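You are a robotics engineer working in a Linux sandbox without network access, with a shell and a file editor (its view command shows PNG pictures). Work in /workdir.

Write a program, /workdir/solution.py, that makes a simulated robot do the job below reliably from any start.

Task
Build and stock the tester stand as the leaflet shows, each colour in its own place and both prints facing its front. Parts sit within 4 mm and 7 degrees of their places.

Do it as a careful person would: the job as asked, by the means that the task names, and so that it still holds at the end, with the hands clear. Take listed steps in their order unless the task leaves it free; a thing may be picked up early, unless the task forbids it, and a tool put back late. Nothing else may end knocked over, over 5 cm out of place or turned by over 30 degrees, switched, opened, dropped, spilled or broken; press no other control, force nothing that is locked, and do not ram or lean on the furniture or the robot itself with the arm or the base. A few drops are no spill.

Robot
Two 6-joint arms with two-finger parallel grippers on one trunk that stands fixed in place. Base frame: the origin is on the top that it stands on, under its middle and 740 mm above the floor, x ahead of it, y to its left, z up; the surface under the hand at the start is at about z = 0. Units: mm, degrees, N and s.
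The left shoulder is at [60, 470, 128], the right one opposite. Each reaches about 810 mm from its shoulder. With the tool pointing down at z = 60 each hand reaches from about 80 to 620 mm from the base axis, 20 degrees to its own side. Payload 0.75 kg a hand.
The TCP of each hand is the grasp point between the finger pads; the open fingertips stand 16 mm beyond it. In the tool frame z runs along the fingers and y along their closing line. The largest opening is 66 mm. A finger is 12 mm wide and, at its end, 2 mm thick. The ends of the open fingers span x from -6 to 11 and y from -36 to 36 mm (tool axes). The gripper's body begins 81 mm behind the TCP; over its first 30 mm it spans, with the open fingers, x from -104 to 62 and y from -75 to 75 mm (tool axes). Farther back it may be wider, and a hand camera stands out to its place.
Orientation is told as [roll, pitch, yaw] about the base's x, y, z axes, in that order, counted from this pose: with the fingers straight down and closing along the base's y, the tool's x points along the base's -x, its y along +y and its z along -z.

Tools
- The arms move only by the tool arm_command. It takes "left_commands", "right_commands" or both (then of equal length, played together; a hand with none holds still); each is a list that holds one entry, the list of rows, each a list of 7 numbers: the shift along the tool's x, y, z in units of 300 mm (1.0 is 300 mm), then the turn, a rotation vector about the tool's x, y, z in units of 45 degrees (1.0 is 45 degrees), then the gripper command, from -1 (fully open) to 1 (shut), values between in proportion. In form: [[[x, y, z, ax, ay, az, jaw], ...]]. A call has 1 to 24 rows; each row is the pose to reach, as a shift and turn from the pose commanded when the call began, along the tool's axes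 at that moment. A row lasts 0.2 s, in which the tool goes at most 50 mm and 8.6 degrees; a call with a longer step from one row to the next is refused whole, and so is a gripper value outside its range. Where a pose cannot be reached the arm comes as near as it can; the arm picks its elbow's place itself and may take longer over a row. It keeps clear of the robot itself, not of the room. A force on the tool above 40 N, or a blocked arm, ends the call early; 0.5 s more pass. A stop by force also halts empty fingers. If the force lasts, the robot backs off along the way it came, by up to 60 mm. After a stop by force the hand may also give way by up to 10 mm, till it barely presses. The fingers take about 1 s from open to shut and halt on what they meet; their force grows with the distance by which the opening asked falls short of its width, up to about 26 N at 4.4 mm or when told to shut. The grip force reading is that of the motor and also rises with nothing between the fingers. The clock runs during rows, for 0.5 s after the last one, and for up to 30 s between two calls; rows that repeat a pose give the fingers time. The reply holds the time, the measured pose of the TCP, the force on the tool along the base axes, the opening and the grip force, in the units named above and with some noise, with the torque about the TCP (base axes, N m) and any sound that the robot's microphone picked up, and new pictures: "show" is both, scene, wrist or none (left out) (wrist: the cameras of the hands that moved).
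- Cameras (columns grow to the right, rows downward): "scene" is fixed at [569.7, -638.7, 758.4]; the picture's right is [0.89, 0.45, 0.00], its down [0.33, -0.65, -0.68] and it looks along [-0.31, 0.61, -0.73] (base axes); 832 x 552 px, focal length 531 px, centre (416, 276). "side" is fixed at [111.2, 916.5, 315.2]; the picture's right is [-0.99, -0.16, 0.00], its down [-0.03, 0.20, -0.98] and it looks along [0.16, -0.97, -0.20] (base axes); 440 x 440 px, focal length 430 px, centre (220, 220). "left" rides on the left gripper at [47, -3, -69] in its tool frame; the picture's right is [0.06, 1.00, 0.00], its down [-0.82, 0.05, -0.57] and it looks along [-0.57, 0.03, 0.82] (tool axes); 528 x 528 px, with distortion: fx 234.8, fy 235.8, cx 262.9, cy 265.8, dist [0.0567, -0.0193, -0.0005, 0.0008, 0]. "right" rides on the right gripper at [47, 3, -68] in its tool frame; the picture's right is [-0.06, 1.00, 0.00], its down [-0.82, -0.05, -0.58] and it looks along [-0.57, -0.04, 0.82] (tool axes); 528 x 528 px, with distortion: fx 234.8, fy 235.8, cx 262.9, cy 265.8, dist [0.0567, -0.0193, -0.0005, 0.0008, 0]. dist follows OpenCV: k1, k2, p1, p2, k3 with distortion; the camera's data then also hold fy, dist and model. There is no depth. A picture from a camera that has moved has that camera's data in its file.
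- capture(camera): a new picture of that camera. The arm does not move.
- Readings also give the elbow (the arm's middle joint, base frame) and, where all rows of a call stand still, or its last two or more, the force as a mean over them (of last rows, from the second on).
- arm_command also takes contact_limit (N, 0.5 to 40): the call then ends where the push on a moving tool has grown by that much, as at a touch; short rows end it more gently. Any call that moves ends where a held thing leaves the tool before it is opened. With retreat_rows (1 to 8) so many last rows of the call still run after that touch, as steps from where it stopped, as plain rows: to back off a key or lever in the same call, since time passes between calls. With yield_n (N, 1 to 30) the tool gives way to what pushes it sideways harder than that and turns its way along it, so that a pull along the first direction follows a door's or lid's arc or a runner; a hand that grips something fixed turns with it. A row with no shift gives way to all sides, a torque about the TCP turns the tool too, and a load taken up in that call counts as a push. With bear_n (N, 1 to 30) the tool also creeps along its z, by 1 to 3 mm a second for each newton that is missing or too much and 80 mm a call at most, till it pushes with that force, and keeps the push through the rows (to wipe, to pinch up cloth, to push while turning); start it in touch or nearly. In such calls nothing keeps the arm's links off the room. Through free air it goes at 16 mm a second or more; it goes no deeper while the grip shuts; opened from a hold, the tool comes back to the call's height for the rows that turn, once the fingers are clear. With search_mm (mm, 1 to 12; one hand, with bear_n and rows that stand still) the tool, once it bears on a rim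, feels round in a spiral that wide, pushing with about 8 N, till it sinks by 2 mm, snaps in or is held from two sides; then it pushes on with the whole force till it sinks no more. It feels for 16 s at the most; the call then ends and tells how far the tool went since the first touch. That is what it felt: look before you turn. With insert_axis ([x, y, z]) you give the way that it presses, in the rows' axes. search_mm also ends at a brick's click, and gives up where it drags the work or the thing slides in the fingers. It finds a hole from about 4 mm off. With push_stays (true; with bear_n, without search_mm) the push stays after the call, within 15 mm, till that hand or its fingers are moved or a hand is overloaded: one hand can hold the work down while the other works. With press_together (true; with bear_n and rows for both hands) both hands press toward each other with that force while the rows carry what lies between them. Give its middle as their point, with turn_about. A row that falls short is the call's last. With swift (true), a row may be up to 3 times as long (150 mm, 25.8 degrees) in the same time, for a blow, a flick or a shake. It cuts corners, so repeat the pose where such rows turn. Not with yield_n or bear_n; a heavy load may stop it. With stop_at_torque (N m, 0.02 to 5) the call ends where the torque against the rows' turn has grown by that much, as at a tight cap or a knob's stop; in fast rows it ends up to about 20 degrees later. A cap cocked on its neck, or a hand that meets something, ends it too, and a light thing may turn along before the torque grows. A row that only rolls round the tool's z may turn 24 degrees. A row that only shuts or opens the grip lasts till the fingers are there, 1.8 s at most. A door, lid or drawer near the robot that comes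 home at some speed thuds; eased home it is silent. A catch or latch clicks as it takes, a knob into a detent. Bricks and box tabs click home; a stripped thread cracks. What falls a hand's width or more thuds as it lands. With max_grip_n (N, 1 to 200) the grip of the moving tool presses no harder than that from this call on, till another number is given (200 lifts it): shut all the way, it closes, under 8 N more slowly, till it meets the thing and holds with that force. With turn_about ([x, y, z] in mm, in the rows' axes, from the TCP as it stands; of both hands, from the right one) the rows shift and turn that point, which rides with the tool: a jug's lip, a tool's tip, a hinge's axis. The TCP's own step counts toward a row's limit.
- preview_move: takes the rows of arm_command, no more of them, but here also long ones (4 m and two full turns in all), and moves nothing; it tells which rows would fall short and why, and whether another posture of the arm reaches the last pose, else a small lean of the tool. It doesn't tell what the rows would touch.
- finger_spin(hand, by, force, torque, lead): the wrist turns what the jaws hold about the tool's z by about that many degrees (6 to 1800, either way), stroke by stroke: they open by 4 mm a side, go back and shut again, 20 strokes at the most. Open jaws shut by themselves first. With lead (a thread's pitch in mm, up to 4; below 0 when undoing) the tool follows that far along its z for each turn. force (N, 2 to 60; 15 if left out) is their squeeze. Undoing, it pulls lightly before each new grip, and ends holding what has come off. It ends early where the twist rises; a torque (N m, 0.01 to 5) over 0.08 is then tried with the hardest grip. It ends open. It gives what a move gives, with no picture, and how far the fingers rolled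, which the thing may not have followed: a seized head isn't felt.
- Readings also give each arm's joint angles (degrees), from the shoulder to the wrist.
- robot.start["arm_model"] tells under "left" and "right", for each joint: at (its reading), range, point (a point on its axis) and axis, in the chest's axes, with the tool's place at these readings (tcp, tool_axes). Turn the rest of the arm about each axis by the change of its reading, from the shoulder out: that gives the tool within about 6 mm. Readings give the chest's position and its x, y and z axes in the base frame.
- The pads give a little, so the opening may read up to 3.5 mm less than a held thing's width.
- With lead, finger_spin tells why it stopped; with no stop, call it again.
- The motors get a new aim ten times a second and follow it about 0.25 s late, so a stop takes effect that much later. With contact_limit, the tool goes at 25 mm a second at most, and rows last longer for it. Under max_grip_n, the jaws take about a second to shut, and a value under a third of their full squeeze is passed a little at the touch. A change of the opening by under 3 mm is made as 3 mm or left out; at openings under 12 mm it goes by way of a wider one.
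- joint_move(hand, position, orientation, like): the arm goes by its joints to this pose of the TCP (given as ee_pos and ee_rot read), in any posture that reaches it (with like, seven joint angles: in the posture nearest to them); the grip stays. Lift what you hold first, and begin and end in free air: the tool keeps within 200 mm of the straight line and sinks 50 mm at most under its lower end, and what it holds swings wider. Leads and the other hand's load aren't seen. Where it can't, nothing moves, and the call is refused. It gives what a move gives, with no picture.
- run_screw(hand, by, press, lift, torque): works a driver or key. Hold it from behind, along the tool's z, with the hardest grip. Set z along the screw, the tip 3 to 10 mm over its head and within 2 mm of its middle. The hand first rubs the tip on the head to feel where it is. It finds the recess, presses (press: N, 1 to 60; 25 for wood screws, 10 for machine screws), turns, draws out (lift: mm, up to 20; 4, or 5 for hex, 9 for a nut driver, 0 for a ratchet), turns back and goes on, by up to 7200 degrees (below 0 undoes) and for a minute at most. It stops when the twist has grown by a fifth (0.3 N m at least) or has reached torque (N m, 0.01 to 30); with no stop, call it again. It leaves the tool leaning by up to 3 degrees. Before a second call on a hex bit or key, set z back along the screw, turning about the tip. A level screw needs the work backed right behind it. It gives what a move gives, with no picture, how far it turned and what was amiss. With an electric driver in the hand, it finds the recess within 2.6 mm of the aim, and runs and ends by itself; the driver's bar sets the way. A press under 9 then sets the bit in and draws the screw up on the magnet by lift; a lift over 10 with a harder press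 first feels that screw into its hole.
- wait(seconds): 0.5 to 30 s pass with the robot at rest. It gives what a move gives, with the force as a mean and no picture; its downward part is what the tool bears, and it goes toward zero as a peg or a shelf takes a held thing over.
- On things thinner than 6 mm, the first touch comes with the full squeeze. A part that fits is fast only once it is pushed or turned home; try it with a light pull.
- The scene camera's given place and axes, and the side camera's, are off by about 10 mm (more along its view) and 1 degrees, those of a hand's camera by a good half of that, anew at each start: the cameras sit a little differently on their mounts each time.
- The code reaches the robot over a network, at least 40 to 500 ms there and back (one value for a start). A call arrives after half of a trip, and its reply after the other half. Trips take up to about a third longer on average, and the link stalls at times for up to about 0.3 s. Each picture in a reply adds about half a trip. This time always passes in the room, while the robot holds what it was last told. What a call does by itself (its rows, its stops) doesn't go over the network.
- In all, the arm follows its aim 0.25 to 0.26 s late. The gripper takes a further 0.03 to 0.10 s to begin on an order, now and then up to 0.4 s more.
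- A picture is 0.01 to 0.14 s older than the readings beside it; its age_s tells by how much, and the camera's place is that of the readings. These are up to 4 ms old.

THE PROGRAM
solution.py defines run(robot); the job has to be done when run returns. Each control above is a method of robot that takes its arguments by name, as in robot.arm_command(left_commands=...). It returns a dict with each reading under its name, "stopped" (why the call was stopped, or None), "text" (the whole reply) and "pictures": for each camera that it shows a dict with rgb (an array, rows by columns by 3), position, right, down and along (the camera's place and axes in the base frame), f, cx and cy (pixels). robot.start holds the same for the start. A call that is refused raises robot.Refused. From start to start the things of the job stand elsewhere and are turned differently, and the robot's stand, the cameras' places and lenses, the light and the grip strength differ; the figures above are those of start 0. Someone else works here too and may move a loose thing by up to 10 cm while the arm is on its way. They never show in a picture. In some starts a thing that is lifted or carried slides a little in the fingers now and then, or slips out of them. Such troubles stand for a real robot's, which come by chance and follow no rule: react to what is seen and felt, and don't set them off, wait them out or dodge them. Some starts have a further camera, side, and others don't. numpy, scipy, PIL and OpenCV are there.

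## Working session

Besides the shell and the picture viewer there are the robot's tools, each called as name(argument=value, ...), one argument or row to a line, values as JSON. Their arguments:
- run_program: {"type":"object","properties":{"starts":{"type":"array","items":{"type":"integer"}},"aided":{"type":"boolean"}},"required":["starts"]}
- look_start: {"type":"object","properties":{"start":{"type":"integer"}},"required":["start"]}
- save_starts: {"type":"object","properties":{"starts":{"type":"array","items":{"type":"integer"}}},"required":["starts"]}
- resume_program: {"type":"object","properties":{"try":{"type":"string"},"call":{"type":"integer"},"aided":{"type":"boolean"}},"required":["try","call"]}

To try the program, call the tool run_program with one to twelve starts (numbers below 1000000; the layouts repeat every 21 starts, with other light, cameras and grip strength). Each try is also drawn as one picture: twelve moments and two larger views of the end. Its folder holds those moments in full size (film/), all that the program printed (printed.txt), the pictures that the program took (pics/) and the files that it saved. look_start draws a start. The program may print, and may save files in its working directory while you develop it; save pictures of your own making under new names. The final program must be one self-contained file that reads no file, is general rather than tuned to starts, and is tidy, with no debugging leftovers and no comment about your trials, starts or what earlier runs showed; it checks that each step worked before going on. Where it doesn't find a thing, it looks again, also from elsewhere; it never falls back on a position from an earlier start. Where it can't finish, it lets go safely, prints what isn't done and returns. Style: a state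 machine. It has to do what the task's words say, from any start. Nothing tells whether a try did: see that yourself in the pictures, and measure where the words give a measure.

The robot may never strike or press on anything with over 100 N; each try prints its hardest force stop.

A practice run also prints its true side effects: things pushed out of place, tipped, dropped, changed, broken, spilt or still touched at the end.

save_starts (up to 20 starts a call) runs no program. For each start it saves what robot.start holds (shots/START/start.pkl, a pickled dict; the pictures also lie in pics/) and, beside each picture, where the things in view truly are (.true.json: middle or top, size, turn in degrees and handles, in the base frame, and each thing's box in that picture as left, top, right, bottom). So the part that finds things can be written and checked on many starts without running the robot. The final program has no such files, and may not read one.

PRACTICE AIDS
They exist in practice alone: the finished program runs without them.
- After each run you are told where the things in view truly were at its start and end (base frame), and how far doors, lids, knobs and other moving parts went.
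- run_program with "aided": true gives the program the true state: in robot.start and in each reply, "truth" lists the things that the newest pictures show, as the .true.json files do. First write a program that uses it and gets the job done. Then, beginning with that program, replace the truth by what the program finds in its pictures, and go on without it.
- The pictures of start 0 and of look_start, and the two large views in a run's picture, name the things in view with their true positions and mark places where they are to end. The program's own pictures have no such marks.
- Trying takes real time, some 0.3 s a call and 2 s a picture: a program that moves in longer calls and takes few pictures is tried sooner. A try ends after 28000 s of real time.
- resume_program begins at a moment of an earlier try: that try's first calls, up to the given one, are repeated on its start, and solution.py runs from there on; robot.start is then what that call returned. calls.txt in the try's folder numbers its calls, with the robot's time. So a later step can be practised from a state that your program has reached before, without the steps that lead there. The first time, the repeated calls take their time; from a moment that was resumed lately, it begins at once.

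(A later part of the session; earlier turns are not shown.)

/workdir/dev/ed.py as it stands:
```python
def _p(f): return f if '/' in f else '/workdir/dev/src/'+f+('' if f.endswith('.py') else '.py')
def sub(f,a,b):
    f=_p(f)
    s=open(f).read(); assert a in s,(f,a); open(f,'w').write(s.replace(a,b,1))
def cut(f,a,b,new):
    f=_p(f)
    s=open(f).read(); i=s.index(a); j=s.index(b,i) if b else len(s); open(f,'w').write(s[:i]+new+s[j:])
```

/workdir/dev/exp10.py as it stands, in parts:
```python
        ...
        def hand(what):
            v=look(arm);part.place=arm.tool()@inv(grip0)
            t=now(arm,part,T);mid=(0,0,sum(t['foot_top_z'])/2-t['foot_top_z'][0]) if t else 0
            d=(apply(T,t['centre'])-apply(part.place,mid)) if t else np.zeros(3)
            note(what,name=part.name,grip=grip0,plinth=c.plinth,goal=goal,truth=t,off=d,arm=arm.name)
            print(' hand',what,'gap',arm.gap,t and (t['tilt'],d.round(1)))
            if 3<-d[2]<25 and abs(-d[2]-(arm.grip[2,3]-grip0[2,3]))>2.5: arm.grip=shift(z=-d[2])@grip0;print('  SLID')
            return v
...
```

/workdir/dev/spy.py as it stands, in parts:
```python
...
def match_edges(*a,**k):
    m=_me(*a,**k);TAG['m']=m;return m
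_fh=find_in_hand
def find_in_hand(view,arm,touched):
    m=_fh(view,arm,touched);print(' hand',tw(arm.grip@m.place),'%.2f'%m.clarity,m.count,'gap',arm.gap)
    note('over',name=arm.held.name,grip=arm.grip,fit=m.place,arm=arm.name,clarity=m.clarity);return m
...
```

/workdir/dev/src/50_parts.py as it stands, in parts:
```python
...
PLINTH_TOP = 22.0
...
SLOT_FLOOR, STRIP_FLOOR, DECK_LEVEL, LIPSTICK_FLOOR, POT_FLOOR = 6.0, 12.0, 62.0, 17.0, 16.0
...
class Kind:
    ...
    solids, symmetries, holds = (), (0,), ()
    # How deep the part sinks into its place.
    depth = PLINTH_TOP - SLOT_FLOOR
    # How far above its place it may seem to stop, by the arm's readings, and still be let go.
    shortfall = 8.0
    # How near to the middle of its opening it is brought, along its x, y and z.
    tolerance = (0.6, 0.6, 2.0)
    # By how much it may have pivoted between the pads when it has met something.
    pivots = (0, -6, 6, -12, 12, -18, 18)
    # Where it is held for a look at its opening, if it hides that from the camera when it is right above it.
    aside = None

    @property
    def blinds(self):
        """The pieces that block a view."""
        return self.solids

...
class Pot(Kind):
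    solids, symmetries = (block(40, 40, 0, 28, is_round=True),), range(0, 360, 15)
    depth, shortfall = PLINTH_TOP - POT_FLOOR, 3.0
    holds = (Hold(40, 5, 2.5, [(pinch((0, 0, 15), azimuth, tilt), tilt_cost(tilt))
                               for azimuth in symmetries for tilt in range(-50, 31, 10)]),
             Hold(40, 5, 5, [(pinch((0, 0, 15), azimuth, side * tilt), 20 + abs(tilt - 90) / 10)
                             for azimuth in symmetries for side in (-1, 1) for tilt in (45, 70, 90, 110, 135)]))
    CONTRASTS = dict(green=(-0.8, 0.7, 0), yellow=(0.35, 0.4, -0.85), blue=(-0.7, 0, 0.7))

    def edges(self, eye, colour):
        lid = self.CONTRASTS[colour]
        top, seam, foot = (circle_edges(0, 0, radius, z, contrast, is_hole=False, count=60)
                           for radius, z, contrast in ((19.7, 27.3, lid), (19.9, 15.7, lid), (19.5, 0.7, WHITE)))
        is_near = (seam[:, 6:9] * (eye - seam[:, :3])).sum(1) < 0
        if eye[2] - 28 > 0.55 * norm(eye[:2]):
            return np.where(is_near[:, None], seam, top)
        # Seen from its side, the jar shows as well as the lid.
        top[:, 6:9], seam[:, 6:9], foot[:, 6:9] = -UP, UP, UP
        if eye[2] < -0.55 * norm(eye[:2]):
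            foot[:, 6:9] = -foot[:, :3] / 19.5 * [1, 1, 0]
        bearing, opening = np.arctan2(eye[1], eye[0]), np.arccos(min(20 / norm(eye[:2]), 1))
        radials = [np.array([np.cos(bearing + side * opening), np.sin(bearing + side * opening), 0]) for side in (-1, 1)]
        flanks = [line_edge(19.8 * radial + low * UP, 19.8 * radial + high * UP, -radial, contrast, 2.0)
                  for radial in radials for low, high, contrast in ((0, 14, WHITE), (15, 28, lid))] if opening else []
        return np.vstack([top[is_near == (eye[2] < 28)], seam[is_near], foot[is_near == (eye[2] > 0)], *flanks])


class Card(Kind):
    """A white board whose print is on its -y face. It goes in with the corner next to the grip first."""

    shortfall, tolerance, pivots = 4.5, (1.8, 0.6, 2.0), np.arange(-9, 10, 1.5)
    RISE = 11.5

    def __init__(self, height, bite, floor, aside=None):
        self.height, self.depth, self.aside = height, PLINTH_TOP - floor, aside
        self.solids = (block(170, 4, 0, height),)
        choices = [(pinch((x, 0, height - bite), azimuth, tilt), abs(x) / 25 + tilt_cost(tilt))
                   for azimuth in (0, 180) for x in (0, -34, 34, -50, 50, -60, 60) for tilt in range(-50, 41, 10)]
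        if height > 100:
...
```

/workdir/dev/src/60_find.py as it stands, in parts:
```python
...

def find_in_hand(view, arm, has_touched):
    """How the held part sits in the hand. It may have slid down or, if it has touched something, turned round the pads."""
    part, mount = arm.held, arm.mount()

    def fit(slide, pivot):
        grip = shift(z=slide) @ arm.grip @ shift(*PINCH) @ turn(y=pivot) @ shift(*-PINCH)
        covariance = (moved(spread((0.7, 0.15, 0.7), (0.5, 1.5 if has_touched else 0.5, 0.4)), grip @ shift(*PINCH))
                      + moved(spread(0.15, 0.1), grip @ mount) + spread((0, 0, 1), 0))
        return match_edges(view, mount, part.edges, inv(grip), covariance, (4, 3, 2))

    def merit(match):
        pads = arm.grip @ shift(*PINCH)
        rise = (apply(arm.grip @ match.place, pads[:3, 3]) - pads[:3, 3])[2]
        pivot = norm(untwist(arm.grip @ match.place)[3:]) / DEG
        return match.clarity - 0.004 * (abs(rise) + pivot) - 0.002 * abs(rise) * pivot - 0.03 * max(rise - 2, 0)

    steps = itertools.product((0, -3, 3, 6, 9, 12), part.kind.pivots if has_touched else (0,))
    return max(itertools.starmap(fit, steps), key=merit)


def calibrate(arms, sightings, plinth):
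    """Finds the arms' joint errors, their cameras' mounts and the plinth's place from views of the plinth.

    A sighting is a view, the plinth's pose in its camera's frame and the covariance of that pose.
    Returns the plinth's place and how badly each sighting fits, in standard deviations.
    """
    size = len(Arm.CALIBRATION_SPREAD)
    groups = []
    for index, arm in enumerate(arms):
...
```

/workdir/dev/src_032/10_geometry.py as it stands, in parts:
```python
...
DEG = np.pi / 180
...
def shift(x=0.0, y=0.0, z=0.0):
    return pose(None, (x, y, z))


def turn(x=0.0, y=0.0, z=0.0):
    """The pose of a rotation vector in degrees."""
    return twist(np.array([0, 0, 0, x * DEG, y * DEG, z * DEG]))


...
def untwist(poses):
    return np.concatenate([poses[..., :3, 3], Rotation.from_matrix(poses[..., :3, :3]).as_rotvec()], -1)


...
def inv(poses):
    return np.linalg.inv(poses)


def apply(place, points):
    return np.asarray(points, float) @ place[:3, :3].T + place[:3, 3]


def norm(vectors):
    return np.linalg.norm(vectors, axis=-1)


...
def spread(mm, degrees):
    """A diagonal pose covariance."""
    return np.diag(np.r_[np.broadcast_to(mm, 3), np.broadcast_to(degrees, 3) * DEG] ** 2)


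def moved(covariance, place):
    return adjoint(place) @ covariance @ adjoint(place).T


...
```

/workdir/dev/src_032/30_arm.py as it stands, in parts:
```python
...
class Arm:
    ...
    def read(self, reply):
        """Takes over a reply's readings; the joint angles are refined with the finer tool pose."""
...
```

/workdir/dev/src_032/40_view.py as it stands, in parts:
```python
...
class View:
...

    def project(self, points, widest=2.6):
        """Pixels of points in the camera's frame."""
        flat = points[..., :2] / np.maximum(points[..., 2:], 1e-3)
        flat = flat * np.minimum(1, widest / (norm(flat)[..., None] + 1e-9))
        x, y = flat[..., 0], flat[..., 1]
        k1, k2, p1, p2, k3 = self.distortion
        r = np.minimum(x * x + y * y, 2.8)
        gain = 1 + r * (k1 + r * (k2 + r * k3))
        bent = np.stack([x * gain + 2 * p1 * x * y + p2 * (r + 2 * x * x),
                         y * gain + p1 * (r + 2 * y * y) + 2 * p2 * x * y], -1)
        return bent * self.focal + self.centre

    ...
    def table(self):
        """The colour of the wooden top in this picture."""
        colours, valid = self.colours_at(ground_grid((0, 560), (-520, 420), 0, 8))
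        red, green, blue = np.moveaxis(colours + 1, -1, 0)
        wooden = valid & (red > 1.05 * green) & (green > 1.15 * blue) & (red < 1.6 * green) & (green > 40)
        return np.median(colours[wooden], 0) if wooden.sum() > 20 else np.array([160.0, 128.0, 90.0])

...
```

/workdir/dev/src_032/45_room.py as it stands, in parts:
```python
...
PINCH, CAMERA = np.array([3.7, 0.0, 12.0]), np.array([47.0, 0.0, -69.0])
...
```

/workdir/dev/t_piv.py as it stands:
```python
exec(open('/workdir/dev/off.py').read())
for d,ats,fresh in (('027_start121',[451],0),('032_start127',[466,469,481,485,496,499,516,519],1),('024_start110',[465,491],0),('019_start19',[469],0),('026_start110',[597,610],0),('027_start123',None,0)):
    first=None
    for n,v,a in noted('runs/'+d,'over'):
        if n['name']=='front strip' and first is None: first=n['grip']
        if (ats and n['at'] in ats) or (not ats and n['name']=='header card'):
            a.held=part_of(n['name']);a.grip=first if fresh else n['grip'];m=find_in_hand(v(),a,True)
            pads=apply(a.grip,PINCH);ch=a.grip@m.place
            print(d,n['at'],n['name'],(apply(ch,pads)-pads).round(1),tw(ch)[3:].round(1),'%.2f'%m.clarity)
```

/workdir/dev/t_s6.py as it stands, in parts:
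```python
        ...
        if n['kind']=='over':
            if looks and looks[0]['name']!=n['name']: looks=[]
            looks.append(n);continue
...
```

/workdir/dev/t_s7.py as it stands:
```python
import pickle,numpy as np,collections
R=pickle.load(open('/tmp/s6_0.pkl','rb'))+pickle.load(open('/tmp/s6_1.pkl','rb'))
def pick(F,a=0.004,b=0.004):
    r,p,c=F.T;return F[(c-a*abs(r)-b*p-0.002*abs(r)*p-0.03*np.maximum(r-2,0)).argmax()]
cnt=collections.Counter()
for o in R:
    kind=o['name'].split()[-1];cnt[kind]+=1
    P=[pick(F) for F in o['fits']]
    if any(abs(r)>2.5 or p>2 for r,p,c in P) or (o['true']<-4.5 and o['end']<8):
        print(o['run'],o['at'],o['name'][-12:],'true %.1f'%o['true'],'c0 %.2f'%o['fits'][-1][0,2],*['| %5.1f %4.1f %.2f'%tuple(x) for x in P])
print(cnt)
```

```bash
cd /workdir && sed -i "s/if looks and looks\[0\]\['name'\]!=n\['name'\]: looks=\[\]/if looks and (looks[0]['name'],looks[0]['arm'])!=(n['name'],n['arm']) or looks and n['at']-looks[-1]['at']>12: looks=[]/" dev/t_s6.py && time (python dev/t_s6.py 0 &  python dev/t_s6.py 1; wait); python dev/t_s7.py | sort -k4,4 -s
```

```text
Counter({'lipstick': 360, 'pot': 178, 'panel': 126, 'strip': 102, 'deck': 60, 'card': 58})
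027_start112 338 een balm pot true -10.6 c0 0.37 | -12.8  0.1 0.49
027_start112 341 een balm pot true -10.6 c0 0.36 | -12.7  0.1 0.46
027_start112 361 low balm pot true -1.3 c0 0.45 |  -0.2 15.2 0.58
027_start112 364 low balm pot true -1.3 c0 0.43 |  -0.7 14.5 0.59
027_start112 385 lue balm pot true -7.1 c0 0.13 |  -6.4  0.2 0.68
027_start112 390 lue balm pot true -7.1 c0 0.18 |  -6.4  0.1 0.52
027_start114 374 low balm pot true -0.7 c0 0.45 |   0.3 16.0 0.54
027_start116 329 een balm pot true 1.3 c0 0.54 |  -0.2  4.8 0.56
027_start118 378 low balm pot true 1.0 c0 0.50 |   0.5 12.2 0.63
027_start118 381 low balm pot true 1.0 c0 0.45 |   0.6 12.3 0.59
027_start118 400 lue balm pot true -0.5 c0 0.64 |  -0.5  2.5 0.66
027_start120 366 een balm pot true -0.3 c0 0.58 |  -1.3  5.1 0.65
027_start120 369 een balm pot true -0.3 c0 0.48 |  -1.2  3.8 0.51
032_start124 376 low balm pot true -0.1 c0 0.54 |   0.2 12.0 0.64
032_start124 443 lue balm pot true -1.3 c0 0.66 |  -0.6  4.0 0.69
032_start126 374 een balm pot true -4.4 c0 0.24 |  -3.7  0.1 0.52
032_start126 377 een balm pot true -4.4 c0 0.25 |  -4.1  0.1 0.47
032_start126 431 low balm pot true 0.3 c0 0.48 |  -0.1  6.3 0.51
032_start128 365 een balm pot true 0.3 c0 0.64 |   0.1  2.8 0.64
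032_start128 388 low balm pot true 0.3 c0 0.79 |   0.3  2.8 0.80
032_start128 412 lue balm pot true 0.7 c0 0.50 |   0.4 12.0 0.60
032_start130 342 een balm pot true 0.6 c0 0.68 |  -0.8  2.1 0.70
032_start130 362 low balm pot true -4.5 c0 0.11 |  -4.1  0.4 0.52
032_start130 366 low balm pot true -4.5 c0 0.40 |  -3.9  0.1 0.42
032_start132 400 low balm pot true 0.0 c0 0.31 |  -0.1 19.8 0.43
032_start134 338 een balm pot true 0.4 c0 0.58 |  -0.4  3.4 0.61
032_start134 362 low balm pot true -0.4 c0 0.67 |  -0.8  4.3 0.70
032_start134 391 lue balm pot true -0.5 c0 0.66 |  -1.3  4.2 0.70
033_start106 334 een balm pot true 0.4 c0 0.57 |  -0.7  4.0 0.60
033_start106 375 lue balm pot true -1.6 c0 0.69 |  -1.1  3.6 0.75
033_start121 338 een balm pot true 0.4 c0 0.61 |  -0.1  4.7 0.64
033_start121 366 low balm pot true -2.2 c0 0.53 |  -0.8 16.0 0.65
033_start121 369 low balm pot true -2.2 c0 0.38 |  -2.5 13.0 0.67
033_start127 365 een balm pot true 0.3 c0 0.60 |  -0.3  3.2 0.62
033_start127 391 low balm pot true -0.2 c0 0.68 |  -0.6  3.5 0.71
033_start127 414 lue balm pot true -0.8 c0 0.67 |  -0.8  4.0 0.71
033_start127 417 lue balm pot true -0.8 c0 0.65 |  -0.9  3.6 0.70
027_start113 345 een balm pot true 0.7 c0 0.54 |  -0.2  4.5 0.59
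027_start113 372 low balm pot true 0.2 c0 0.69 |   0.2  3.7 0.72
027_start113 395 lue balm pot true -0.8 c0 0.61 |  -1.4  4.3 0.65
027_start119 350 een balm pot true 1.4 c0 0.47 |   0.3 14.0 0.56
027_start119 353 een balm pot true 1.4 c0 0.47 |  -1.5  3.9 0.51
027_start119 404 low balm pot true -0.1 c0 0.68 |  -0.3  4.6 0.71
027_start119 407 low balm pot true -0.1 c0 0.54 |   0.2 12.8 0.64
027_start121 334 een balm pot true 1.5 c0 0.64 |   0.0  3.7 0.65
027_start121 358 low balm pot true 0.4 c0 0.54 |   0.8 12.2 0.67
027_start121 361 low balm pot true 0.4 c0 0.51 |  -0.3  9.7 0.66
027_start123 380 low balm pot true 1.5 c0 0.49 |   2.6  0.2 0.49
027_start123 383 low balm pot true 1.5 c0 0.49 |   2.8  0.2 0.49
027_start123 404 lue balm pot true -0.5 c0 0.50 |  -0.1 13.5 0.57
032_start125 411 low balm pot true 0.3 c0 0.46 |  -0.8  9.1 0.57
032_start125 414 low balm pot true 0.3 c0 0.41 |  -0.6 10.0 0.62
032_start127 342 een balm pot true -0.7 c0 0.50 |  -1.3  4.3 0.56
032_start127 345 een balm pot true -0.7 c0 0.46 |   0.1 13.8 0.52
032_start127 366 low balm pot true -0.6 c0 0.64 |  -0.7  3.5 0.66
032_start129 361 een balm pot true -1.6 c0 0.52 |  -2.6  3.8 0.57
032_start129 364 een balm pot true -1.6 c0 0.44 |  -0.1 14.2 0.51
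032_start129 415 lue balm pot true -0.8 c0 0.68 |  -0.6  3.8 0.72
032_start129 420 lue balm pot true -0.8 c0 0.66 |  -0.6  3.5 0.69
032_start131 389 low balm pot true 0.3 c0 0.42 |   0.2 14.3 0.49
032_start131 392 low balm pot true 0.3 c0 0.35 |  -0.6 16.9 0.47
032_start133 363 low balm pot true -2.4 c0 0.39 |  -0.4 15.8 0.49
032_start133 366 low balm pot true -2.4 c0 0.29 |  -1.2 15.0 0.46
032_start133 400 lue balm pot true -0.4 c0 0.47 |  -0.6  3.7 0.51
032_start135 380 low balm pot true 0.0 c0 0.63 |  -0.9  5.6 0.68
032_start135 383 low balm pot true 0.0 c0 0.45 |  -0.0 15.0 0.64
032_start135 400 lue balm pot true 0.2 c0 0.76 |  -0.2  3.6 0.78
032_start135 404 lue balm pot true 0.2 c0 0.71 |  -0.0  3.1 0.73
033_start112 355 low balm pot true -1.5 c0 0.46 |  -0.5 14.4 0.60
033_start112 358 low balm pot true -1.5 c0 0.48 |  -0.2 15.6 0.58
033_start125 424 low balm pot true 0.0 c0 0.52 |   0.3 12.2 0.62
033_start125 427 low balm pot true 0.0 c0 0.38 |   0.2 12.5 0.60
033_start133 398 low balm pot true -0.7 c0 0.36 |   0.5 16.2 0.45
033_start133 435 lue balm pot true -3.5 c0 0.73 |  -3.0  0.3 0.73
033_start133 439 lue balm pot true -3.5 c0 0.07 |  -2.9  0.4 0.46
033_start112 411 header card true -4.7 c0 0.61 |  -1.3  3.7 0.82 |  -1.3  3.7 0.81
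033_start112 415 header card true -4.7 c0 0.36 |  -1.2  3.8 0.83 |  -1.1  3.8 0.81
027_start116 128 ipstick deck true 0.0 c0 0.50 |   0.2  2.7 0.50
027_start116 131 ipstick deck true 0.0 c0 0.52 |   0.2  2.8 0.52
032_start126 136 ipstick deck true -9.8 c0 0.09 |  -8.5  0.3 0.54
032_start126 139 ipstick deck true -9.8 c0 0.10 |  -8.5  0.3 0.50
027_start112 162 ige lipstick true -0.6 c0 0.68 |  -2.6  0.3 0.68
027_start112 305 own lipstick true -4.5 c0 0.59 |  -3.2  0.9 0.74
027_start112 310 own lipstick true -4.5 c0 0.75 |  -2.9  0.7 0.75
027_start114 314 own lipstick true 0.2 c0 0.75 |   0.4  2.6 0.76
027_start114 317 own lipstick true 0.2 c0 0.71 |   0.4  2.6 0.76
027_start116 152 ige lipstick true -3.5 c0 0.51 |  -2.9  0.4 0.65
027_start116 155 ige lipstick true -3.5 c0 0.51 |  -2.9  0.7 0.62
027_start116 214 nge lipstick true -2.7 c0 0.70 |  -3.0  0.7 0.71
027_start116 217 nge lipstick true -2.7 c0 0.61 |  -3.2  0.8 0.71
027_start118 231 nge lipstick true 0.0 c0 0.65 |   3.5  0.2 0.74
027_start118 264 red lipstick true -2.6 c0 0.76 |  -2.7  0.8 0.77
027_start120 213 ink lipstick true -2.3 c0 0.71 |  -3.4  1.0 0.71
027_start120 218 ink lipstick true -2.3 c0 0.64 |  -3.2  0.7 0.65
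027_start120 337 own lipstick true -3.3 c0 0.58 |  -4.4  0.9 0.68
027_start120 340 own lipstick true -3.3 c0 0.68 |  -4.3  0.9 0.69
032_start124 156 ige lipstick true 0.7 c0 0.71 |   2.9  2.1 0.71
032_start126 162 ige lipstick true -3.3 c0 0.65 |  -2.7  1.0 0.68
032_start126 166 ige lipstick true -3.3 c0 0.51 |  -2.5  1.1 0.66
032_start128 277 red lipstick true -1.8 c0 0.63 |  -3.7  1.4 0.72
032_start128 280 red lipstick true -1.8 c0 0.72 |  -3.1  1.4 0.72
032_start132 280 red lipstick true -0.2 c0 0.62 |  -2.7  0.3 0.65
032_start134 250 red lipstick true -1.0 c0 0.63 |   0.9  3.3 0.67
032_start134 306 own lipstick true -1.1 c0 0.62 |   0.7  4.0 0.67
032_start134 309 own lipstick true -1.1 c0 0.64 |   0.3  3.7 0.69
033_start106 278 ple lipstick true -0.7 c0 0.63 |  -0.1  3.0 0.71
033_start121 254 red lipstick true -0.4 c0 0.55 |  -2.9  0.9 0.61
033_start127 297 ple lipstick true -0.6 c0 0.65 |   0.6  4.6 0.71
027_start113 320 own lipstick true -0.4 c0 0.66 |   0.4  3.4 0.70
027_start119 166 ige lipstick true -3.1 c0 0.58 |  -3.1  0.4 0.72
027_start119 170 ige lipstick true -3.1 c0 0.56 |  -3.2  0.4 0.73
027_start119 226 nge lipstick true -1.7 c0 0.55 |  -3.8  0.2 0.71
027_start119 229 nge lipstick true -1.7 c0 0.58 |  -4.8  0.2 0.67
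027_start119 315 own lipstick true -4.9 c0 0.74 |  -1.9  1.6 0.74
027_start119 318 own lipstick true -4.9 c0 0.72 |  -1.5  2.0 0.72
032_start129 289 ple lipstick true 0.6 c0 0.63 |   0.6  2.6 0.70
032_start129 292 ple lipstick true 0.6 c0 0.60 |   1.2  2.1 0.64
032_start131 304 ple lipstick true -1.9 c0 0.71 |  -2.5  0.6 0.72
032_start131 335 own lipstick true -2.7 c0 0.70 |  -2.7  0.4 0.70
032_start131 338 own lipstick true -2.7 c0 0.69 |  -2.7  0.4 0.69
032_start133 157 ige lipstick true -0.7 c0 0.65 |  -2.6  0.6 0.66
032_start133 161 ige lipstick true -0.7 c0 0.66 |  -2.7  0.5 0.66
032_start135 297 ple lipstick true -0.8 c0 0.73 |  -0.4  2.3 0.76
032_start135 301 ple lipstick true -0.8 c0 0.71 |  -0.6  2.6 0.73
032_start135 328 own lipstick true 0.3 c0 0.70 |   0.4  2.4 0.77
032_start135 332 own lipstick true 0.3 c0 0.70 |   0.4  2.4 0.77
033_start133 189 ige lipstick true -0.8 c0 0.66 |  -2.6  0.5 0.66
033_start133 215 ink lipstick true -2.7 c0 0.67 |  -2.6  0.1 0.68
027_start116 80 t side panel true -7.2 c0 0.80 |   0.4  1.0 0.81
027_start116 83 t side panel true -7.2 c0 0.54 |  -7.1  1.5 0.78
027_start120 108 t side panel true -2.5 c0 0.61 |  -6.4  1.0 0.64
027_start120 111 t side panel true -2.5 c0 0.47 |  -6.0  1.3 0.66
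027_start122 82 t side panel true 0.5 c0 0.69 |  -0.9  2.1 0.71
032_start126 83 t side panel true -5.3 c0 0.34 |  -6.3  1.2 0.79
032_start126 86 t side panel true -5.3 c0 0.37 |  -5.6  0.6 0.69
032_start128 116 d side panel true 0.3 c0 0.52 |  -3.6  0.3 0.56
032_start134 80 t side panel true -0.5 c0 0.69 |  -3.8  0.3 0.74
032_start134 84 t side panel true -0.5 c0 0.63 |  -4.1  0.7 0.69
033_start121 90 t side panel true 0.1 c0 0.62 |  -0.7 12.7 0.74
027_start113 83 t side panel true -0.0 c0 0.66 |  -0.5  2.2 0.69
027_start123 84 t side panel true -0.2 c0 0.72 |  -1.1  2.5 0.73
032_start129 79 t side panel true -4.2 c0 0.71 |  -5.6  0.2 0.79
032_start129 86 t side panel true -4.2 c0 0.62 |  -4.5  0.6 0.71
033_start133 81 t side panel true -3.8 c0 0.42 |  -5.5  0.7 0.72
033_start133 84 t side panel true -3.8 c0 0.35 |  -5.0  0.7 0.58
027_start116 439 front strip true 0.1 c0 0.34 |  -0.0  2.4 0.55 |   0.0  2.4 0.56
027_start116 442 front strip true 0.1 c0 0.31 |   0.3  2.7 0.52 |   0.4  2.7 0.51
027_start120 460 front strip true -0.2 c0 0.60 |  -3.0  0.4 0.66 |  -2.1  0.9 0.62
027_start120 463 front strip true -0.2 c0 0.65 |  -1.0  3.6 0.69 |  -1.1  0.3 0.67
032_start124 503 front strip true -0.3 c0 0.68 |   1.2  3.0 0.74 |   1.2  3.0 0.72
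032_start134 450 front strip true 0.4 c0 0.26 |  -0.6  2.1 0.48 |  -0.6  2.1 0.48
033_start121 511 front strip true -0.2 c0 0.65 |   0.0  0.7 0.68 |  -1.1  2.4 0.69
033_start121 540 front strip true -0.8 c0 0.74 |   0.0  2.2 0.77 |  -0.0  2.1 0.76
033_start127 502 front strip true 0.8 c0 0.67 |   0.4  2.8 0.70 |  -1.8  1.3 0.69
027_start115 443 front strip true 0.6 c0 0.55 |  -1.0  0.8 0.66 |  -2.3  2.8 0.58
032_start125 483 front strip true 0.5 c0 0.61 |  -3.2  0.5 0.62 |   0.6  0.3 0.61
032_start125 487 front strip true 0.5 c0 0.61 |  -3.4  0.4 0.63 |  -0.5  0.5 0.61
032_start129 471 front strip true -0.7 c0 0.45 |   0.1  5.4 0.54 |   0.1  5.4 0.52
032_start135 454 front strip true 1.2 c0 0.73 |  -0.6  0.8 0.77 |  -1.4  2.8 0.76
033_start112 486 front strip true 1.6 c0 0.74 |   0.0  1.0 0.74 |   0.8  2.0 0.75
033_start125 496 front strip true -7.7 c0 0.68 |  -1.2  0.3 0.71 |  -1.0  0.7 0.69
033_start125 499 front strip true -7.7 c0 0.63 |  -3.1  0.5 0.62 |   0.3  0.3 0.63
033_start125 539 front strip true 0.4 c0 0.76 |  -0.3  2.9 0.74 |  -1.6  0.4 0.76
033_start125 566 front strip true 1.6 c0 0.75 |  -4.8  0.7 0.75 |   0.1  0.1 0.75
033_start125 595 front strip true -1.1 c0 0.57 |  -5.6  0.7 0.55 |  -0.0  0.5 0.59
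033_start125 619 front strip true 1.1 c0 0.64 |  -6.3  0.7 0.67 |  -2.4  0.6 0.67
033_start125 623 front strip true 1.1 c0 0.65 |  -0.2  5.8 0.65 |  -2.3  0.8 0.66
033_start133 490 front strip true -1.3 c0 0.36 |  -0.6  8.5 0.84 |  -0.6  8.4 0.83
033_start133 493 front strip true -1.3 c0 0.41 |  -0.6  8.0 0.88 |  -0.7  7.9 0.87
033_start133 520 front strip true 0.8 c0 0.71 |  -0.6  1.6 0.75 |  -0.8  2.3 0.74
033_start133 523 front strip true 0.8 c0 0.63 |   1.4  1.2 0.66 |   1.4  2.6 0.66
033_start133 595 front strip true 0.6 c0 0.68 |   0.9  2.2 0.75 |   0.9  2.2 0.74
real	2m8.318s
user	4m11.651s
sys	0m0.943s
```

```bash
cd /workdir && cat > /tmp/e2.py <<'E'
exec(open('dev/ed.py').read())
cut('60_find','def find_in_hand','def calibrate','''def find_in_hand(view, arm, has_touched):
    """How the held part sits in the hand. It may have slid down, or turned round the pads at a touch; a card also by its weight."""
    part, mount, pads = arm.held, arm.mount(), apply(arm.grip, PINCH)
    is_card = isinstance(part.kind, Card)
    if is_card:
        view.unmask_bright()

    def fit(slide, pivot):
        grip = shift(z=slide) @ arm.grip @ shift(*PINCH) @ turn(y=pivot) @ shift(*-PINCH)
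        covariance = (moved(spread((0.7, 0.15, 0.7), (0.5, 1.5 if pivot else 0.5, 0.4)), grip @ shift(*PINCH))
                      + moved(spread(0.15, 0.1), grip @ mount) + spread((0, 0, 0 if pivot else 1), 0))
        return match_edges(view, mount, part.edges, inv(grip), covariance, (4, 3, 2))

    def merit(match):
        rise = (apply(arm.grip @ match.place, pads) - pads)[2]
        pivot = norm(untwist(arm.grip @ match.place)[3:]) / DEG
        return match.clarity - 0.004 * abs(rise) - 0.03 * max(rise - 2, 0) - 0.01 * pivot

    pivots = part.kind.pivots if has_touched or is_card else ()
    return max([fit(slide, 0) for slide in (0, -3, 3, 6, 9, 12)] + [fit(0, side * pivot) for pivot in pivots for side in (-1, 1)], key=merit)


''')
sub('50_parts','pivots = (0, -6, 6, -12, 12, -18, 18)','pivots = (3, 6, 12, 18)')
sub('50_parts','np.arange(-9, 10, 1.5)','np.arange(1.5, 13, 1.5)')
sub('50_parts','depth, shortfall = PLINTH_TOP - POT_FLOOR, 3.0','depth, shortfall, pivots = PLINTH_TOP - POT_FLOOR, 3.0, ()')
sub('40_view','''    def project(self, points, widest=2.6):''','''    def unmask_bright(self):
        """Takes back the generous margin round the fingers wherever the picture is too bright for them."""
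        self.usable |= self.image.max(-1) > 0.5 * self.table[0]

    def project(self, points, widest=2.6):''')
E
python /tmp/e2.py && python dev/t_piv.py && dev/build.sh dev/spy.py && cat dev/src/65_survey.py dev/src/67_fallen.py
```

```text
027_start121 451 front strip [ 0.1 -0.2 -1.1] [ 0.2 -4.9 -0.1] 0.54
032_start127 466 front strip [-0.5  0.2  0.5] [0.  0.  0.1] 0.73
032_start127 469 front strip [-0.3  0.3  0.6] [ 0.3  0.  -0. ] 0.76
032_start127 481 front strip [-0.9  0.1  1.2] [ 1.  -4.1 -0.3] 0.83
032_start127 485 front strip [ 0.2  0.2 -1. ] [ 0.1 -0.1  0.1] 0.64
032_start127 496 front strip [ -0.5  -0.1 -10.2] [ 0.2  0.2 -0.1] 0.76
032_start127 499 front strip [ -0.7   0.1 -10.5] [-0.3  0.3 -0.1] 0.74
032_start127 516 front strip [  0.5  -0.2 -12.7] [ 0.4 -0.2 -0.2] 0.70
032_start127 519 front strip [  0.5  -0.2 -12.8] [ 0.2 -0.2 -0.2] 0.75
024_start110 465 header card [ 0.4 -0.1  0.4] [-0.2 -4.5  0.2] 0.73
024_start110 491 header card [0.2 0.  0.7] [ 0.1 -4.6  0. ] 0.77
019_start19 469 header card [-0.4  0.1 -0.2] [ 0.1  4.3 -0.1] 0.88
026_start110 597 header card [-0.  -0.1  1.8] [ 0.  -0.9 -0.2] 0.75
026_start110 610 header card [-0.  -0.  -1.2] [ 0.1 -3.2 -0. ] 0.54
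027_start123 423 header card [ 0.4  0.2 -0.4] [-0.5 -0.  -0.1] 0.61
027_start123 427 header card [ 0.   0.  -0.4] [-0.  0. -0.] 0.61
027_start123 435 header card [-0.2 -0.  -0.5] [0.  2.7 0. ] 0.62
027_start123 439 header card [-0.   0.   0.1] [-0.   0.1  0. ] 0.58
2686 solution.py


# ---------------------------------------------------------------- finding the kit in several views

TABLE = ((-70, 640), (-560, 430))
CLEAR = 0.44
LIPSTICK_TINTS = dict(beige=(-0.03, 0.05, 0.04), pink=(0.0, 0.42, 0.52), orange=(-0.43, 0.63, -0.33),
                      red=(-0.68, 1.0, 0.35), purple=(-0.52, 0.38, 0.92), brown=(-0.9, 0.2, 0.1))
POT_TINTS = dict(green=(-0.16, -0.62, -0.06), yellow=(0.0, -0.05, -0.58), blue=(-0.1, -0.58, 0.7))
DECK_TINT, RACK_TINT = (-0.14, 0.56, 0.54), (-0.18, -0.22, 0.38)
PRINT_TINT, PAPER_TINT, SHADE_TINT = (-0.35, 0.62, 0.48), (0.15, -0.17, 0.26), (-1.5, 0, 0.2)


def tint_distance(tints, reference):
    return norm((tints - reference) * [0.45, 1, 1])


def likeness(reference, width=0.18):
    return lambda tints: np.exp(-0.5 * (tint_distance(tints, reference) / width) ** 2)


def darkness(tints):
    return np.clip((-tints[..., 0] - 0.35) / 0.5, 0, 1)


def evidence_maps(views, grid, judges, occluders):
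    """For each judge, what the views together say of each grid point, from 0 to 1; nearer views count for more."""
    totals, weights = np.zeros((len(judges),) + grid.shape[:-1]), np.full(grid.shape[:-1], 0.25)
    for view in views:
        distance = norm(grid - view.camera[:3, 3])
        near = distance < 600
        if near.any():
            tints, valid = view.tints_at(grid[near], occluders)
            near[near] = valid
            worth = (300 / np.maximum(distance[near], 200)) ** 2
            totals[:, near] += worth * np.array([judge(tints[valid]) for judge in judges])
            weights[near] += worth
    return totals / weights


def spots(evidence, grid, radius, count, occluders):
    """The places of the most distinct round patches of evidence that lie clear of the solids."""
    cell = grid[0, 1, 0] - grid[0, 0, 0]
    smooth = cv2.GaussianBlur(evidence, (0, 0), 0.5 * radius / cell)
    ring = np.round(2 * radius / cell * np.array([(np.cos(a), np.sin(a)) for a in np.arange(12) * np.pi / 6])).astype(int)
    scores = smooth - np.sort([np.roll(smooth, step, (0, 1)) for step in ring], 0)[-4:].mean(0)
    for solid in occluders:
        scores[solid.distance(grid) < radius] = 0
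    found = []
    while len(found) < count and scores.max() > 0.02:
        point = grid[np.unravel_index(scores.argmax(), scores.shape)]
        found.append(planar(*point[:2]))
        scores[norm(grid - point) < 2 * radius] = 0
    return found


def best_views(views, model, place, occluders, count):
    """The views that show most of the model's edges, and show them largest."""
    def worth(view):
        camera = view.camera
        edges = visible_edges(model, camera, place, occluders)
        valid = view.colours_at(apply(place, edges[:, :3]), camera)[1] if len(edges) else np.zeros(0)
        share = valid.sum() / len(model(apply(inv(place), camera[:3, 3])))
        return (share > 0.4) * share ** 2 / max(norm(camera[:3, 3] - place[:3, 3]), 200)
    corners = apply(place, model(np.array([0, 0, 300.0]))[::7, :3])
    views = sorted(views, key=lambda view: -view.colours_at(corners)[1].mean() / norm(view.camera[:3, 3] - place[:3, 3]))
    rated = sorted(((worth(view), view) for view in views[:2 * count + 2]), key=lambda pair: -pair[0])
    return [view for value, view in rated[:count] if value > 0.35 * rated[0][0]]


def fit_standing(views, model, guesses, mm, degrees, occluders, reaches=(8, 5, 3, 2)):
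    """Fits a thing that stands level to the best of the views. Returns its place and how clearly it shows there."""
    def fit(view, guess, mm, degrees, reaches):
        return match_edges(view, view.camera, model, guess, leeway(view.camera, guess, mm, degrees, (1, 0.25)), reaches, occluders)

    views = best_views(views, model, guesses[0], occluders, 4)
    if not views:
        return guesses[0], 0.0
    height = guesses[0][2, 3]
    first = max((fit(view, guess, mm, degrees, reaches) for view in views[:2] for guess in guesses), key=lambda match: match.clarity)
    place = levelled(first.place, height)
    matches = [fit(view, place, 1.5, degrees / 3, (4, 3, 2)) for view in views]
    clarities = np.array([match.clarity for match in matches])
    mean = np.average([untwist(inv(place) @ match.place) for match in matches], 0, clarities ** 3 + 1e-9)
    return levelled(place @ twist(mean), height), clarities.mean()


def stocked_rack_edges(eye):
    members = [(Part(name, kind), RACK_PLACES[name]) for name, kind in RACK_KINDS.items()]
    edges = group_edges(eye, rack_edges(eye), members, RACK_KINDS.values())
    return edges[(edges[:, 2] > 18) | (edges[:, 9:12] == BLUISH).all(1)]


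def clearest(fits):
    """The place of the clearest of these fits, if it is clear enough."""
    place, clarity = max(fits, key=lambda fit: fit[1], default=(None, 0))
    return place if clarity > CLEAR else None


def find_rack(views, occluders):
    grid = ground_grid(*TABLE, 16, 5)
    evidence = evidence_maps(views, grid, [likeness(RACK_TINT)], occluders)[0] - 0.15
    guess = best_placements(evidence, grid, rectangle(220, 195, 20), np.arange(0, 180, 5), 1)[0]
    return clearest(fit_standing(views, stocked_rack_edges, [guess @ planar(x, 0, yaw) for x in (0, 12, -12)], 10, 4,
                                 occluders, (16, 10, 6, 3, 2)) for yaw in (0, 90, 180, 270))


def with_print_in_front(views, card, occluders):
    """The card's pose, turned round if need be so that its -y face is the printed one."""
    def redness(place):
        points = apply(place, [(x, -2, card.kind.height * share) for x in range(-70, 71, 20) for share in (0.6, 0.75, 0.9)])
        facing = [view for view in views if apply(inv(place), view.camera[:3, 3])[1] < -60]
        seen = [tints[valid, 1] for tints, valid in (view.tints_at(points, occluders) for view in facing) if valid.any()]
        return np.median(np.concatenate(seen)) if seen else PRINT_TINT[1] / 3
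    return max((card.place, card.place @ turn(z=180)), key=redness)


def find_deck(views, occluders, area):
    grid = ground_grid(*area, REST_HEIGHT + 6, 4)
    evidence = evidence_maps(views, grid, [likeness(DECK_TINT)], occluders)[0] - 0.15
    guesses = best_placements(evidence, grid, rectangle(232, 56, 12), np.arange(0, 180, 3), 2)
    return clearest(fit_standing(views, Part("deck", DECK).edges, [shift(z=REST_HEIGHT) @ guess], 6, 3, occluders, (12, 8, 5, 3, 2))
                    for guess in guesses)


def find_stand(views, model, occluders, area):
    """Searches for the plinth with all that already stands on it."""
    grid = ground_grid(*area, PLINTH_TOP, 4)
    evidence = evidence_maps(views, grid, [likeness(PAPER_TINT, 0.25), likeness(DECK_TINT)], occluders).sum(0) - 0.3
    guesses = best_placements(evidence, grid, rectangle(232, 154, 20), np.arange(0, 180, 5), 3)
    return clearest(fit_standing(views, model, [guess @ planar(0, y, yaw) for y in (0, 14, -14)], 12, 5, occluders, (20, 12, 7, 4, 2))
                    for guess in guesses for yaw in (0, 180))


def on_plan(xs, ys):
    """Where places of the plinth are drawn on the leaflet."""
    return apply(PLAN_ON_LEAFLET, [(x, y, 0) for x in xs for y in ys])


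def find_leaflet(view):
    """Looks for the red bar amid grey paper that the leaflet's view from above shows."""
    shifts = ground_grid((380, 620), (-260, 260), 0, 3).reshape(-1, 1, 3)
    along = np.linspace(-100, 100, 9)
    bar, bar_valid = view.tints_at(shifts + on_plan(along, (ROW_Y - 19, ROW_Y + 19)))
    paper, paper_valid = view.tints_at(shifts + np.vstack([on_plan(along, (62, 75)), on_plan((-132, 132), (-50, 0, 20, 40)),
                                                           on_plan((-104, -34, 34, 104), (-25, -50))]))
    scores = ((likeness(PRINT_TINT, 0.3)(bar) * bar_valid).mean(1) * (likeness(PAPER_TINT, 0.25)(paper) * paper_valid).mean(1))
    pivot = shift(*on_plan([0], [0])[0])
    guesses = [shift(*shifts[scores.argmax(), 0]) @ pivot @ turn(z=yaw) @ inv(pivot) for yaw in (0, -3, 3, -6, 6)]
    matches = [match_edges(view, view.camera, leaflet_edges, guess, leeway(view.camera, guess, 8, 3, (1, 0.25)), (6, 4, 3, 2, 2))
               for guess in guesses]
    return max(matches, key=lambda match: match.clarity)


def read_colours(view, leaflet, xs, y, references):
    """The names of the colours drawn at these places of the plinth, or None if they are not plain to see."""
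    seen = [view.tints_at(apply(leaflet, on_plan((x - 3, x, x + 3), (y - 3, y, y + 3)))) for x in xs]
    if not all(valid.all() for _, valid in seen):
        return None
    tints = np.array([np.median(tints, 0) for tints, _ in seen])
    distances = tint_distance(tints[:, None], np.array(list(references.values())))
    rows, columns = linear_sum_assignment(distances)
    return [list(references)[column] for column in columns] if distances[rows, columns].max() < 0.45 else None


def find_pot(views, pot, occluders, area):
    grid = ground_grid(*area, 25, 4)
    evidence = evidence_maps(views, grid, [likeness(POT_TINTS[pot.colour])], occluders)[0]
    return clearest(fit_standing(views, pot.edges, [guess], 5, 0.1, occluders) for guess in spots(evidence, grid, 20, 2, occluders))


def lipstick_colour(views, place, occluders):
    """The name of the colour of the cap at this place, if it has one of the kit's."""
    points = apply(place, [(x, y, z) for x in (-3, 3) for y in (-3, 3) for z in (42, 52, 62, 70)])
    near = [view for view in views if norm(view.camera[:3, 3] - points[0]) < 500]
    seen = [tints[valid] for tints, valid in (view.tints_at(points, occluders) for view in near) if valid.any()]
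    if not seen:
        return None
    distances = {name: tint_distance(np.median(np.vstack(seen), 0), tint) for name, tint in LIPSTICK_TINTS.items()}
    return min(distances, key=distances.get) if min(distances.values()) < 0.4 else None


def find_lipstick(views, lipstick, occluders, area):
    """Looks for a dark foot under a cap of the right colour."""
    grid = ground_grid(*area, 7, 3)
    foot = evidence_maps(views, grid, [darkness], occluders)[0]
    cap = evidence_maps(views, grid + 55 * UP, [likeness(LIPSTICK_TINTS[lipstick.colour], 0.25)], occluders)[0]
    evidence = np.sqrt(cv2.GaussianBlur(foot, (0, 0), 2) * cap)
    for guess in spots(evidence, grid, 11, 8, occluders):
        place, clarity = fit_standing(views, lipstick.edges, [guess @ turn(z=yaw) for yaw in (0, 30, 60)], 5, 15, occluders)
        if clarity > CLEAR + 0.03 and lipstick_colour(views, place, occluders) == lipstick.colour:
            return place
    return None


# ---------------------------------------------------------------- finding a part that lies anyhow

def colour_zones(part):
    """The part's pieces of one colour each, with the judge of that colour."""
    kind = part.kind
    if kind is LIPSTICK:
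        return [([block(19, 19, 0, 18)], darkness), ([block(19, 19, 20, 74)], likeness(LIPSTICK_TINTS[part.colour], 0.25))]
    if kind is POT:
        return [([block(40, 40, 15, 28, is_round=True)], likeness(POT_TINTS[part.colour], 0.25)),
                ([block(40, 40, 0, 14, is_round=True)], likeness(PAPER_TINT, 0.25))]
    if isinstance(kind, Card):
        return [(kind.solids, lambda tints: np.maximum(likeness(PAPER_TINT)(tints), likeness(PRINT_TINT, 0.3)(tints)))]
    return [(kind.solids, darkness if kind is PANEL else likeness(DECK_TINT, 0.25))]


def probes(solids, others):
    """Points just inside and just outside the edges of these solids, with weights for and against their colour."""
    def along_edges(solid, grow):
        half = np.maximum(solid.half + grow, 0.1)
        points = Solid(np.eye(4), half).surface(max(solid.half.max() / 5, 7))
        points = points[np.isclose(abs(points), half).sum(1) > 1]
        if solid.is_round:
            points[:, :2] *= half[0] / norm(points[:, :2])[:, None]
        return apply(solid.place, points)

    inside, outside = (np.vstack([along_edges(solid, grow) for solid in solids]) for grow in (-3, 4))
    outside = outside[np.min([solid.distance(outside) for solid in others], 0) > 3]
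    return np.vstack([inside, outside]), np.r_[np.full(len(inside), 1 / len(inside)), np.full(len(outside), -1 / len(outside))]


def about(centre, rotations, positions):
    """Poses that have these rotations and put the centre at these positions."""
    poses = np.tile(np.eye(4), (len(positions), 1, 1))
    poses[:, :3, :3] = rotations
    poses[:, :3, 3] = positions - rotations @ centre
    return poses


class ColourVolume:
    """Where in space the views show a part's colours."""

    def __init__(self, views, part, occluders, area):
        self.part, self.zones, self.size = part, colour_zones(part), part.kind.solids[0].half.max()
        self.voxel = max(3.0, self.size / 20)
        self.grid = np.array([ground_grid(*area, z, self.voxel) for z in np.arange(0, min(2 * self.size + 50, 170), self.voxel)])
        self.evidence = evidence_maps(views, self.grid, [judge for _, judge in self.zones],
                                      [solid.at(shift(z=-4)) for solid in occluders])
        self.probes = [probes(solids, part.kind.solids) for solids, _ in self.zones]
        self.random = np.random.default_rng(0)

    def merits(self, poses):
        """For each pose, from 0 to 1, how well the part fills its colours there and no more than these."""
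        result = 1.0
        for evidence, (points, weights) in zip(self.evidence, self.probes):
            voxels = (poses[:, :3, :3] @ points.T + (poses[:, :3, 3] - self.grid[0, 0, 0])[..., None]) / self.voxel
            result = result * np.maximum(map_coordinates(evidence, np.moveaxis(voxels, 1, 0)[::-1], order=1) @ weights, 0.01)
        return result ** (1 / len(self.zones))

    def climbed(self, poses, mm):
        """The poses, each bettered by a few random steps of about this length."""
        centre = self.part.kind.solids[0].place[:3, 3]
        for _ in range(3):
            trials = np.repeat(poses, 12, 0)
            steps = self.random.normal(size=(2, len(trials), 3)) * mm * (np.arange(len(trials)) % 12 > 0)[:, None]
            trials = about(centre, Rotation.from_rotvec(steps[0] / self.size).as_matrix() @ trials[:, :3, :3],
                           trials[:, :3, :3] @ centre + trials[:, :3, 3] + steps[1])
            poses = trials[self.merits(trials).reshape(-1, 12).argmax(1) + 12 * np.arange(len(poses))]
        return poses

    def likely_poses(self, count):
        """The best poses that differ clearly from each other."""
        kind, evidence = self.part.kind, self.evidence[0]
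        chances = (evidence - gaussian_filter(evidence, 0.6 * self.size / self.voxel)).clip(0).ravel() ** 2 + 1e-12
        positions = self.grid.reshape(-1, 3)[self.random.choice(len(chances), 12000, p=chances / chances.sum())]
        angles = self.random.uniform(-180, 180, (len(positions), 3))
        angles[::2, :2] = np.round(angles[::2, :2] / 90) * 90
        poses = about(self.zones[0][0][0].place[:3, 3], Rotation.from_euler("xyz", angles, degrees=True).as_matrix(), positions)
        for kept, mm in ((400, 0.15 * self.size), (150, 4), (60, 2), (60, 1)):
            poses = self.climbed(poses[np.argsort(-self.merits(poses))[:kept]], mm)
        distinct = []
        for place in poses[np.argsort(-self.merits(poses))]:
            skins = [apply(inv(other) @ place, kind.skin) for other in distinct]
            if all(np.min([solid.distance(skin) for solid in kind.solids], 0).max() > 6 + self.size / 12 for skin in skins):
                distinct.append(place)
        return distinct[:count]


def fit_jointly(views, part, guess, covariance, occluders):
    """Fits the part to several views at once. Returns its place and how clearly it shows there."""
    sights = [(view, view.camera) for view in views]
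    place = match_in_views(sights, part.edges, guess, covariance, (8, 5, 4, 3, 3), occluders).place
    return place, np.mean([match_edges(view, camera, part.edges, place, leeway(camera, place, 0.5, 0.5, (1, 0.25)),
                                       (3, 2), occluders).clarity for view, camera in sights])


def flattened(part, place):
    """The part at this place, turned about its middle till its lowest face is level."""
    axis = abs(place[2, :3]).argmax()
    normal, centre = place[:3, axis] * np.sign(place[2, axis]), part.kind.solids[0].place[:3, 3]
    righting = Rotation.align_vectors([UP], [normal])[0].as_matrix()
    return about(centre, righting @ place[:3, :3], apply(place, [centre]))[0]


def laid_flat(part, place, supports):
    """The part's pose if it rests with a face on the table or on the support under it; None if it is far from that."""
    if abs(place[2, :3]).max() < np.cos(15 * DEG):
        return None
    flat = flattened(part, place)
    points = apply(flat, part.kind.skin)
    bottom = points[:, 2].min()
    tops = [(solid, solid.place[2, 3] + solid.half[2]) for solid in supports if solid.place[2, 2] > 0.999]
    level = max([0] + [top for solid, top in tops
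                       if top < bottom + 8 and (solid.distance(points * [1, 1, 0] + (top - 1) * UP) < 0).mean() > 0.02])
    return shift(z=level - bottom) @ flat if bottom < level + 6 else None


def fit_lying(views, part, guess, occluders):
    """Fits a part that may lie flat or be propped on something. Returns its place and how clearly it shows there."""
    views = best_views(views, part.edges, guess, occluders, 5)
    if len(views) < 2:
        return guess, 0.0
    body = part.kind.solids[0]
    if part.kind is DECK and guess[2, 2] < 0:
        guess = guess @ body.place @ turn(x=180) @ inv(body.place)
    if part.kind is POT:
        guess = guess @ turn(z=np.arctan2(guess[2, 1], guess[2, 0]) / DEG)
    levers = np.maximum(np.roll(body.half, 1), np.roll(body.half, 2))
    place, clarity = fit_jointly(views, part, guess, moved(spread(4, 300 / levers), body.place), occluders)
    flat = laid_flat(part, place, occluders)
    if flat is not None:
        level = moved(spread((3, 3, 0.02), (0.01, 0.01, 4)), body.place @ pose(flat[:3, :3].T))
        flat, flat_clarity = fit_jointly(views, part, flat, level, occluders)
        if flat_clarity > clarity - 0.07:
            return flat, flat_clarity
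    return place, clarity - 0.03


def could_rest(part, place, solids):
    """Whether the part would have its lowest end on something broad there, and not be inside something else."""
    points = apply(place, part.kind.skin)
    lowest = points[points[:, 2] < points[:, 2].min() + 3]
    gaps = [lowest[:, 2].min()] + [solid.distance(lowest).min() for solid in solids if solid.half[:2].min() > 5]
    return min(gaps) < 7 and (np.min([solid.distance(points) for solid in solids], 0) < 1.5).mean() < 0.55


def find_lying(views, part, occluders, area):
    """The place of a part that lies anyhow, if both its colours and its edges show there."""
    volume, body = ColourVolume(views, part, occluders, area), part.kind.solids[0]
    guesses = [guess for guess in volume.likely_poses(8) if could_rest(part, shift(z=-3) @ guess, occluders)
               or could_rest(part, shift(z=4) @ guess, occluders)][:3]
    if part.kind is PANEL and guesses:
        guesses += [guesses[0] @ body.place @ turn(x=angle) @ inv(body.place) for angle in (90, 180, 270)]
    best, most = None, 0.15
    for guess in guesses:
        place, clarity = fit_lying(views, part, guess, occluders)
        merit = volume.merits(volume.climbed(place[None], 0.7))[0] * clarity
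        if clarity > CLEAR and merit > most and could_rest(part, place, occluders):
            best, most = place, merit
    return best


def find_lost(views, part, occluders, area):
    """Looks for a part in its slot of the rack or standing on the table, then lying anyhow."""
    place = None
    if part.home is not None:
        place = clearest([fit_standing(views, part.edges, [part.home], 1.5, 1, occluders, (4, 3, 2))])
    elif part.kind in (POT, LIPSTICK):
        place = (find_pot if part.kind is POT else find_lipstick)(views, part, occluders, area)
    return find_lying(views, part, occluders, area) if place is None else place
```

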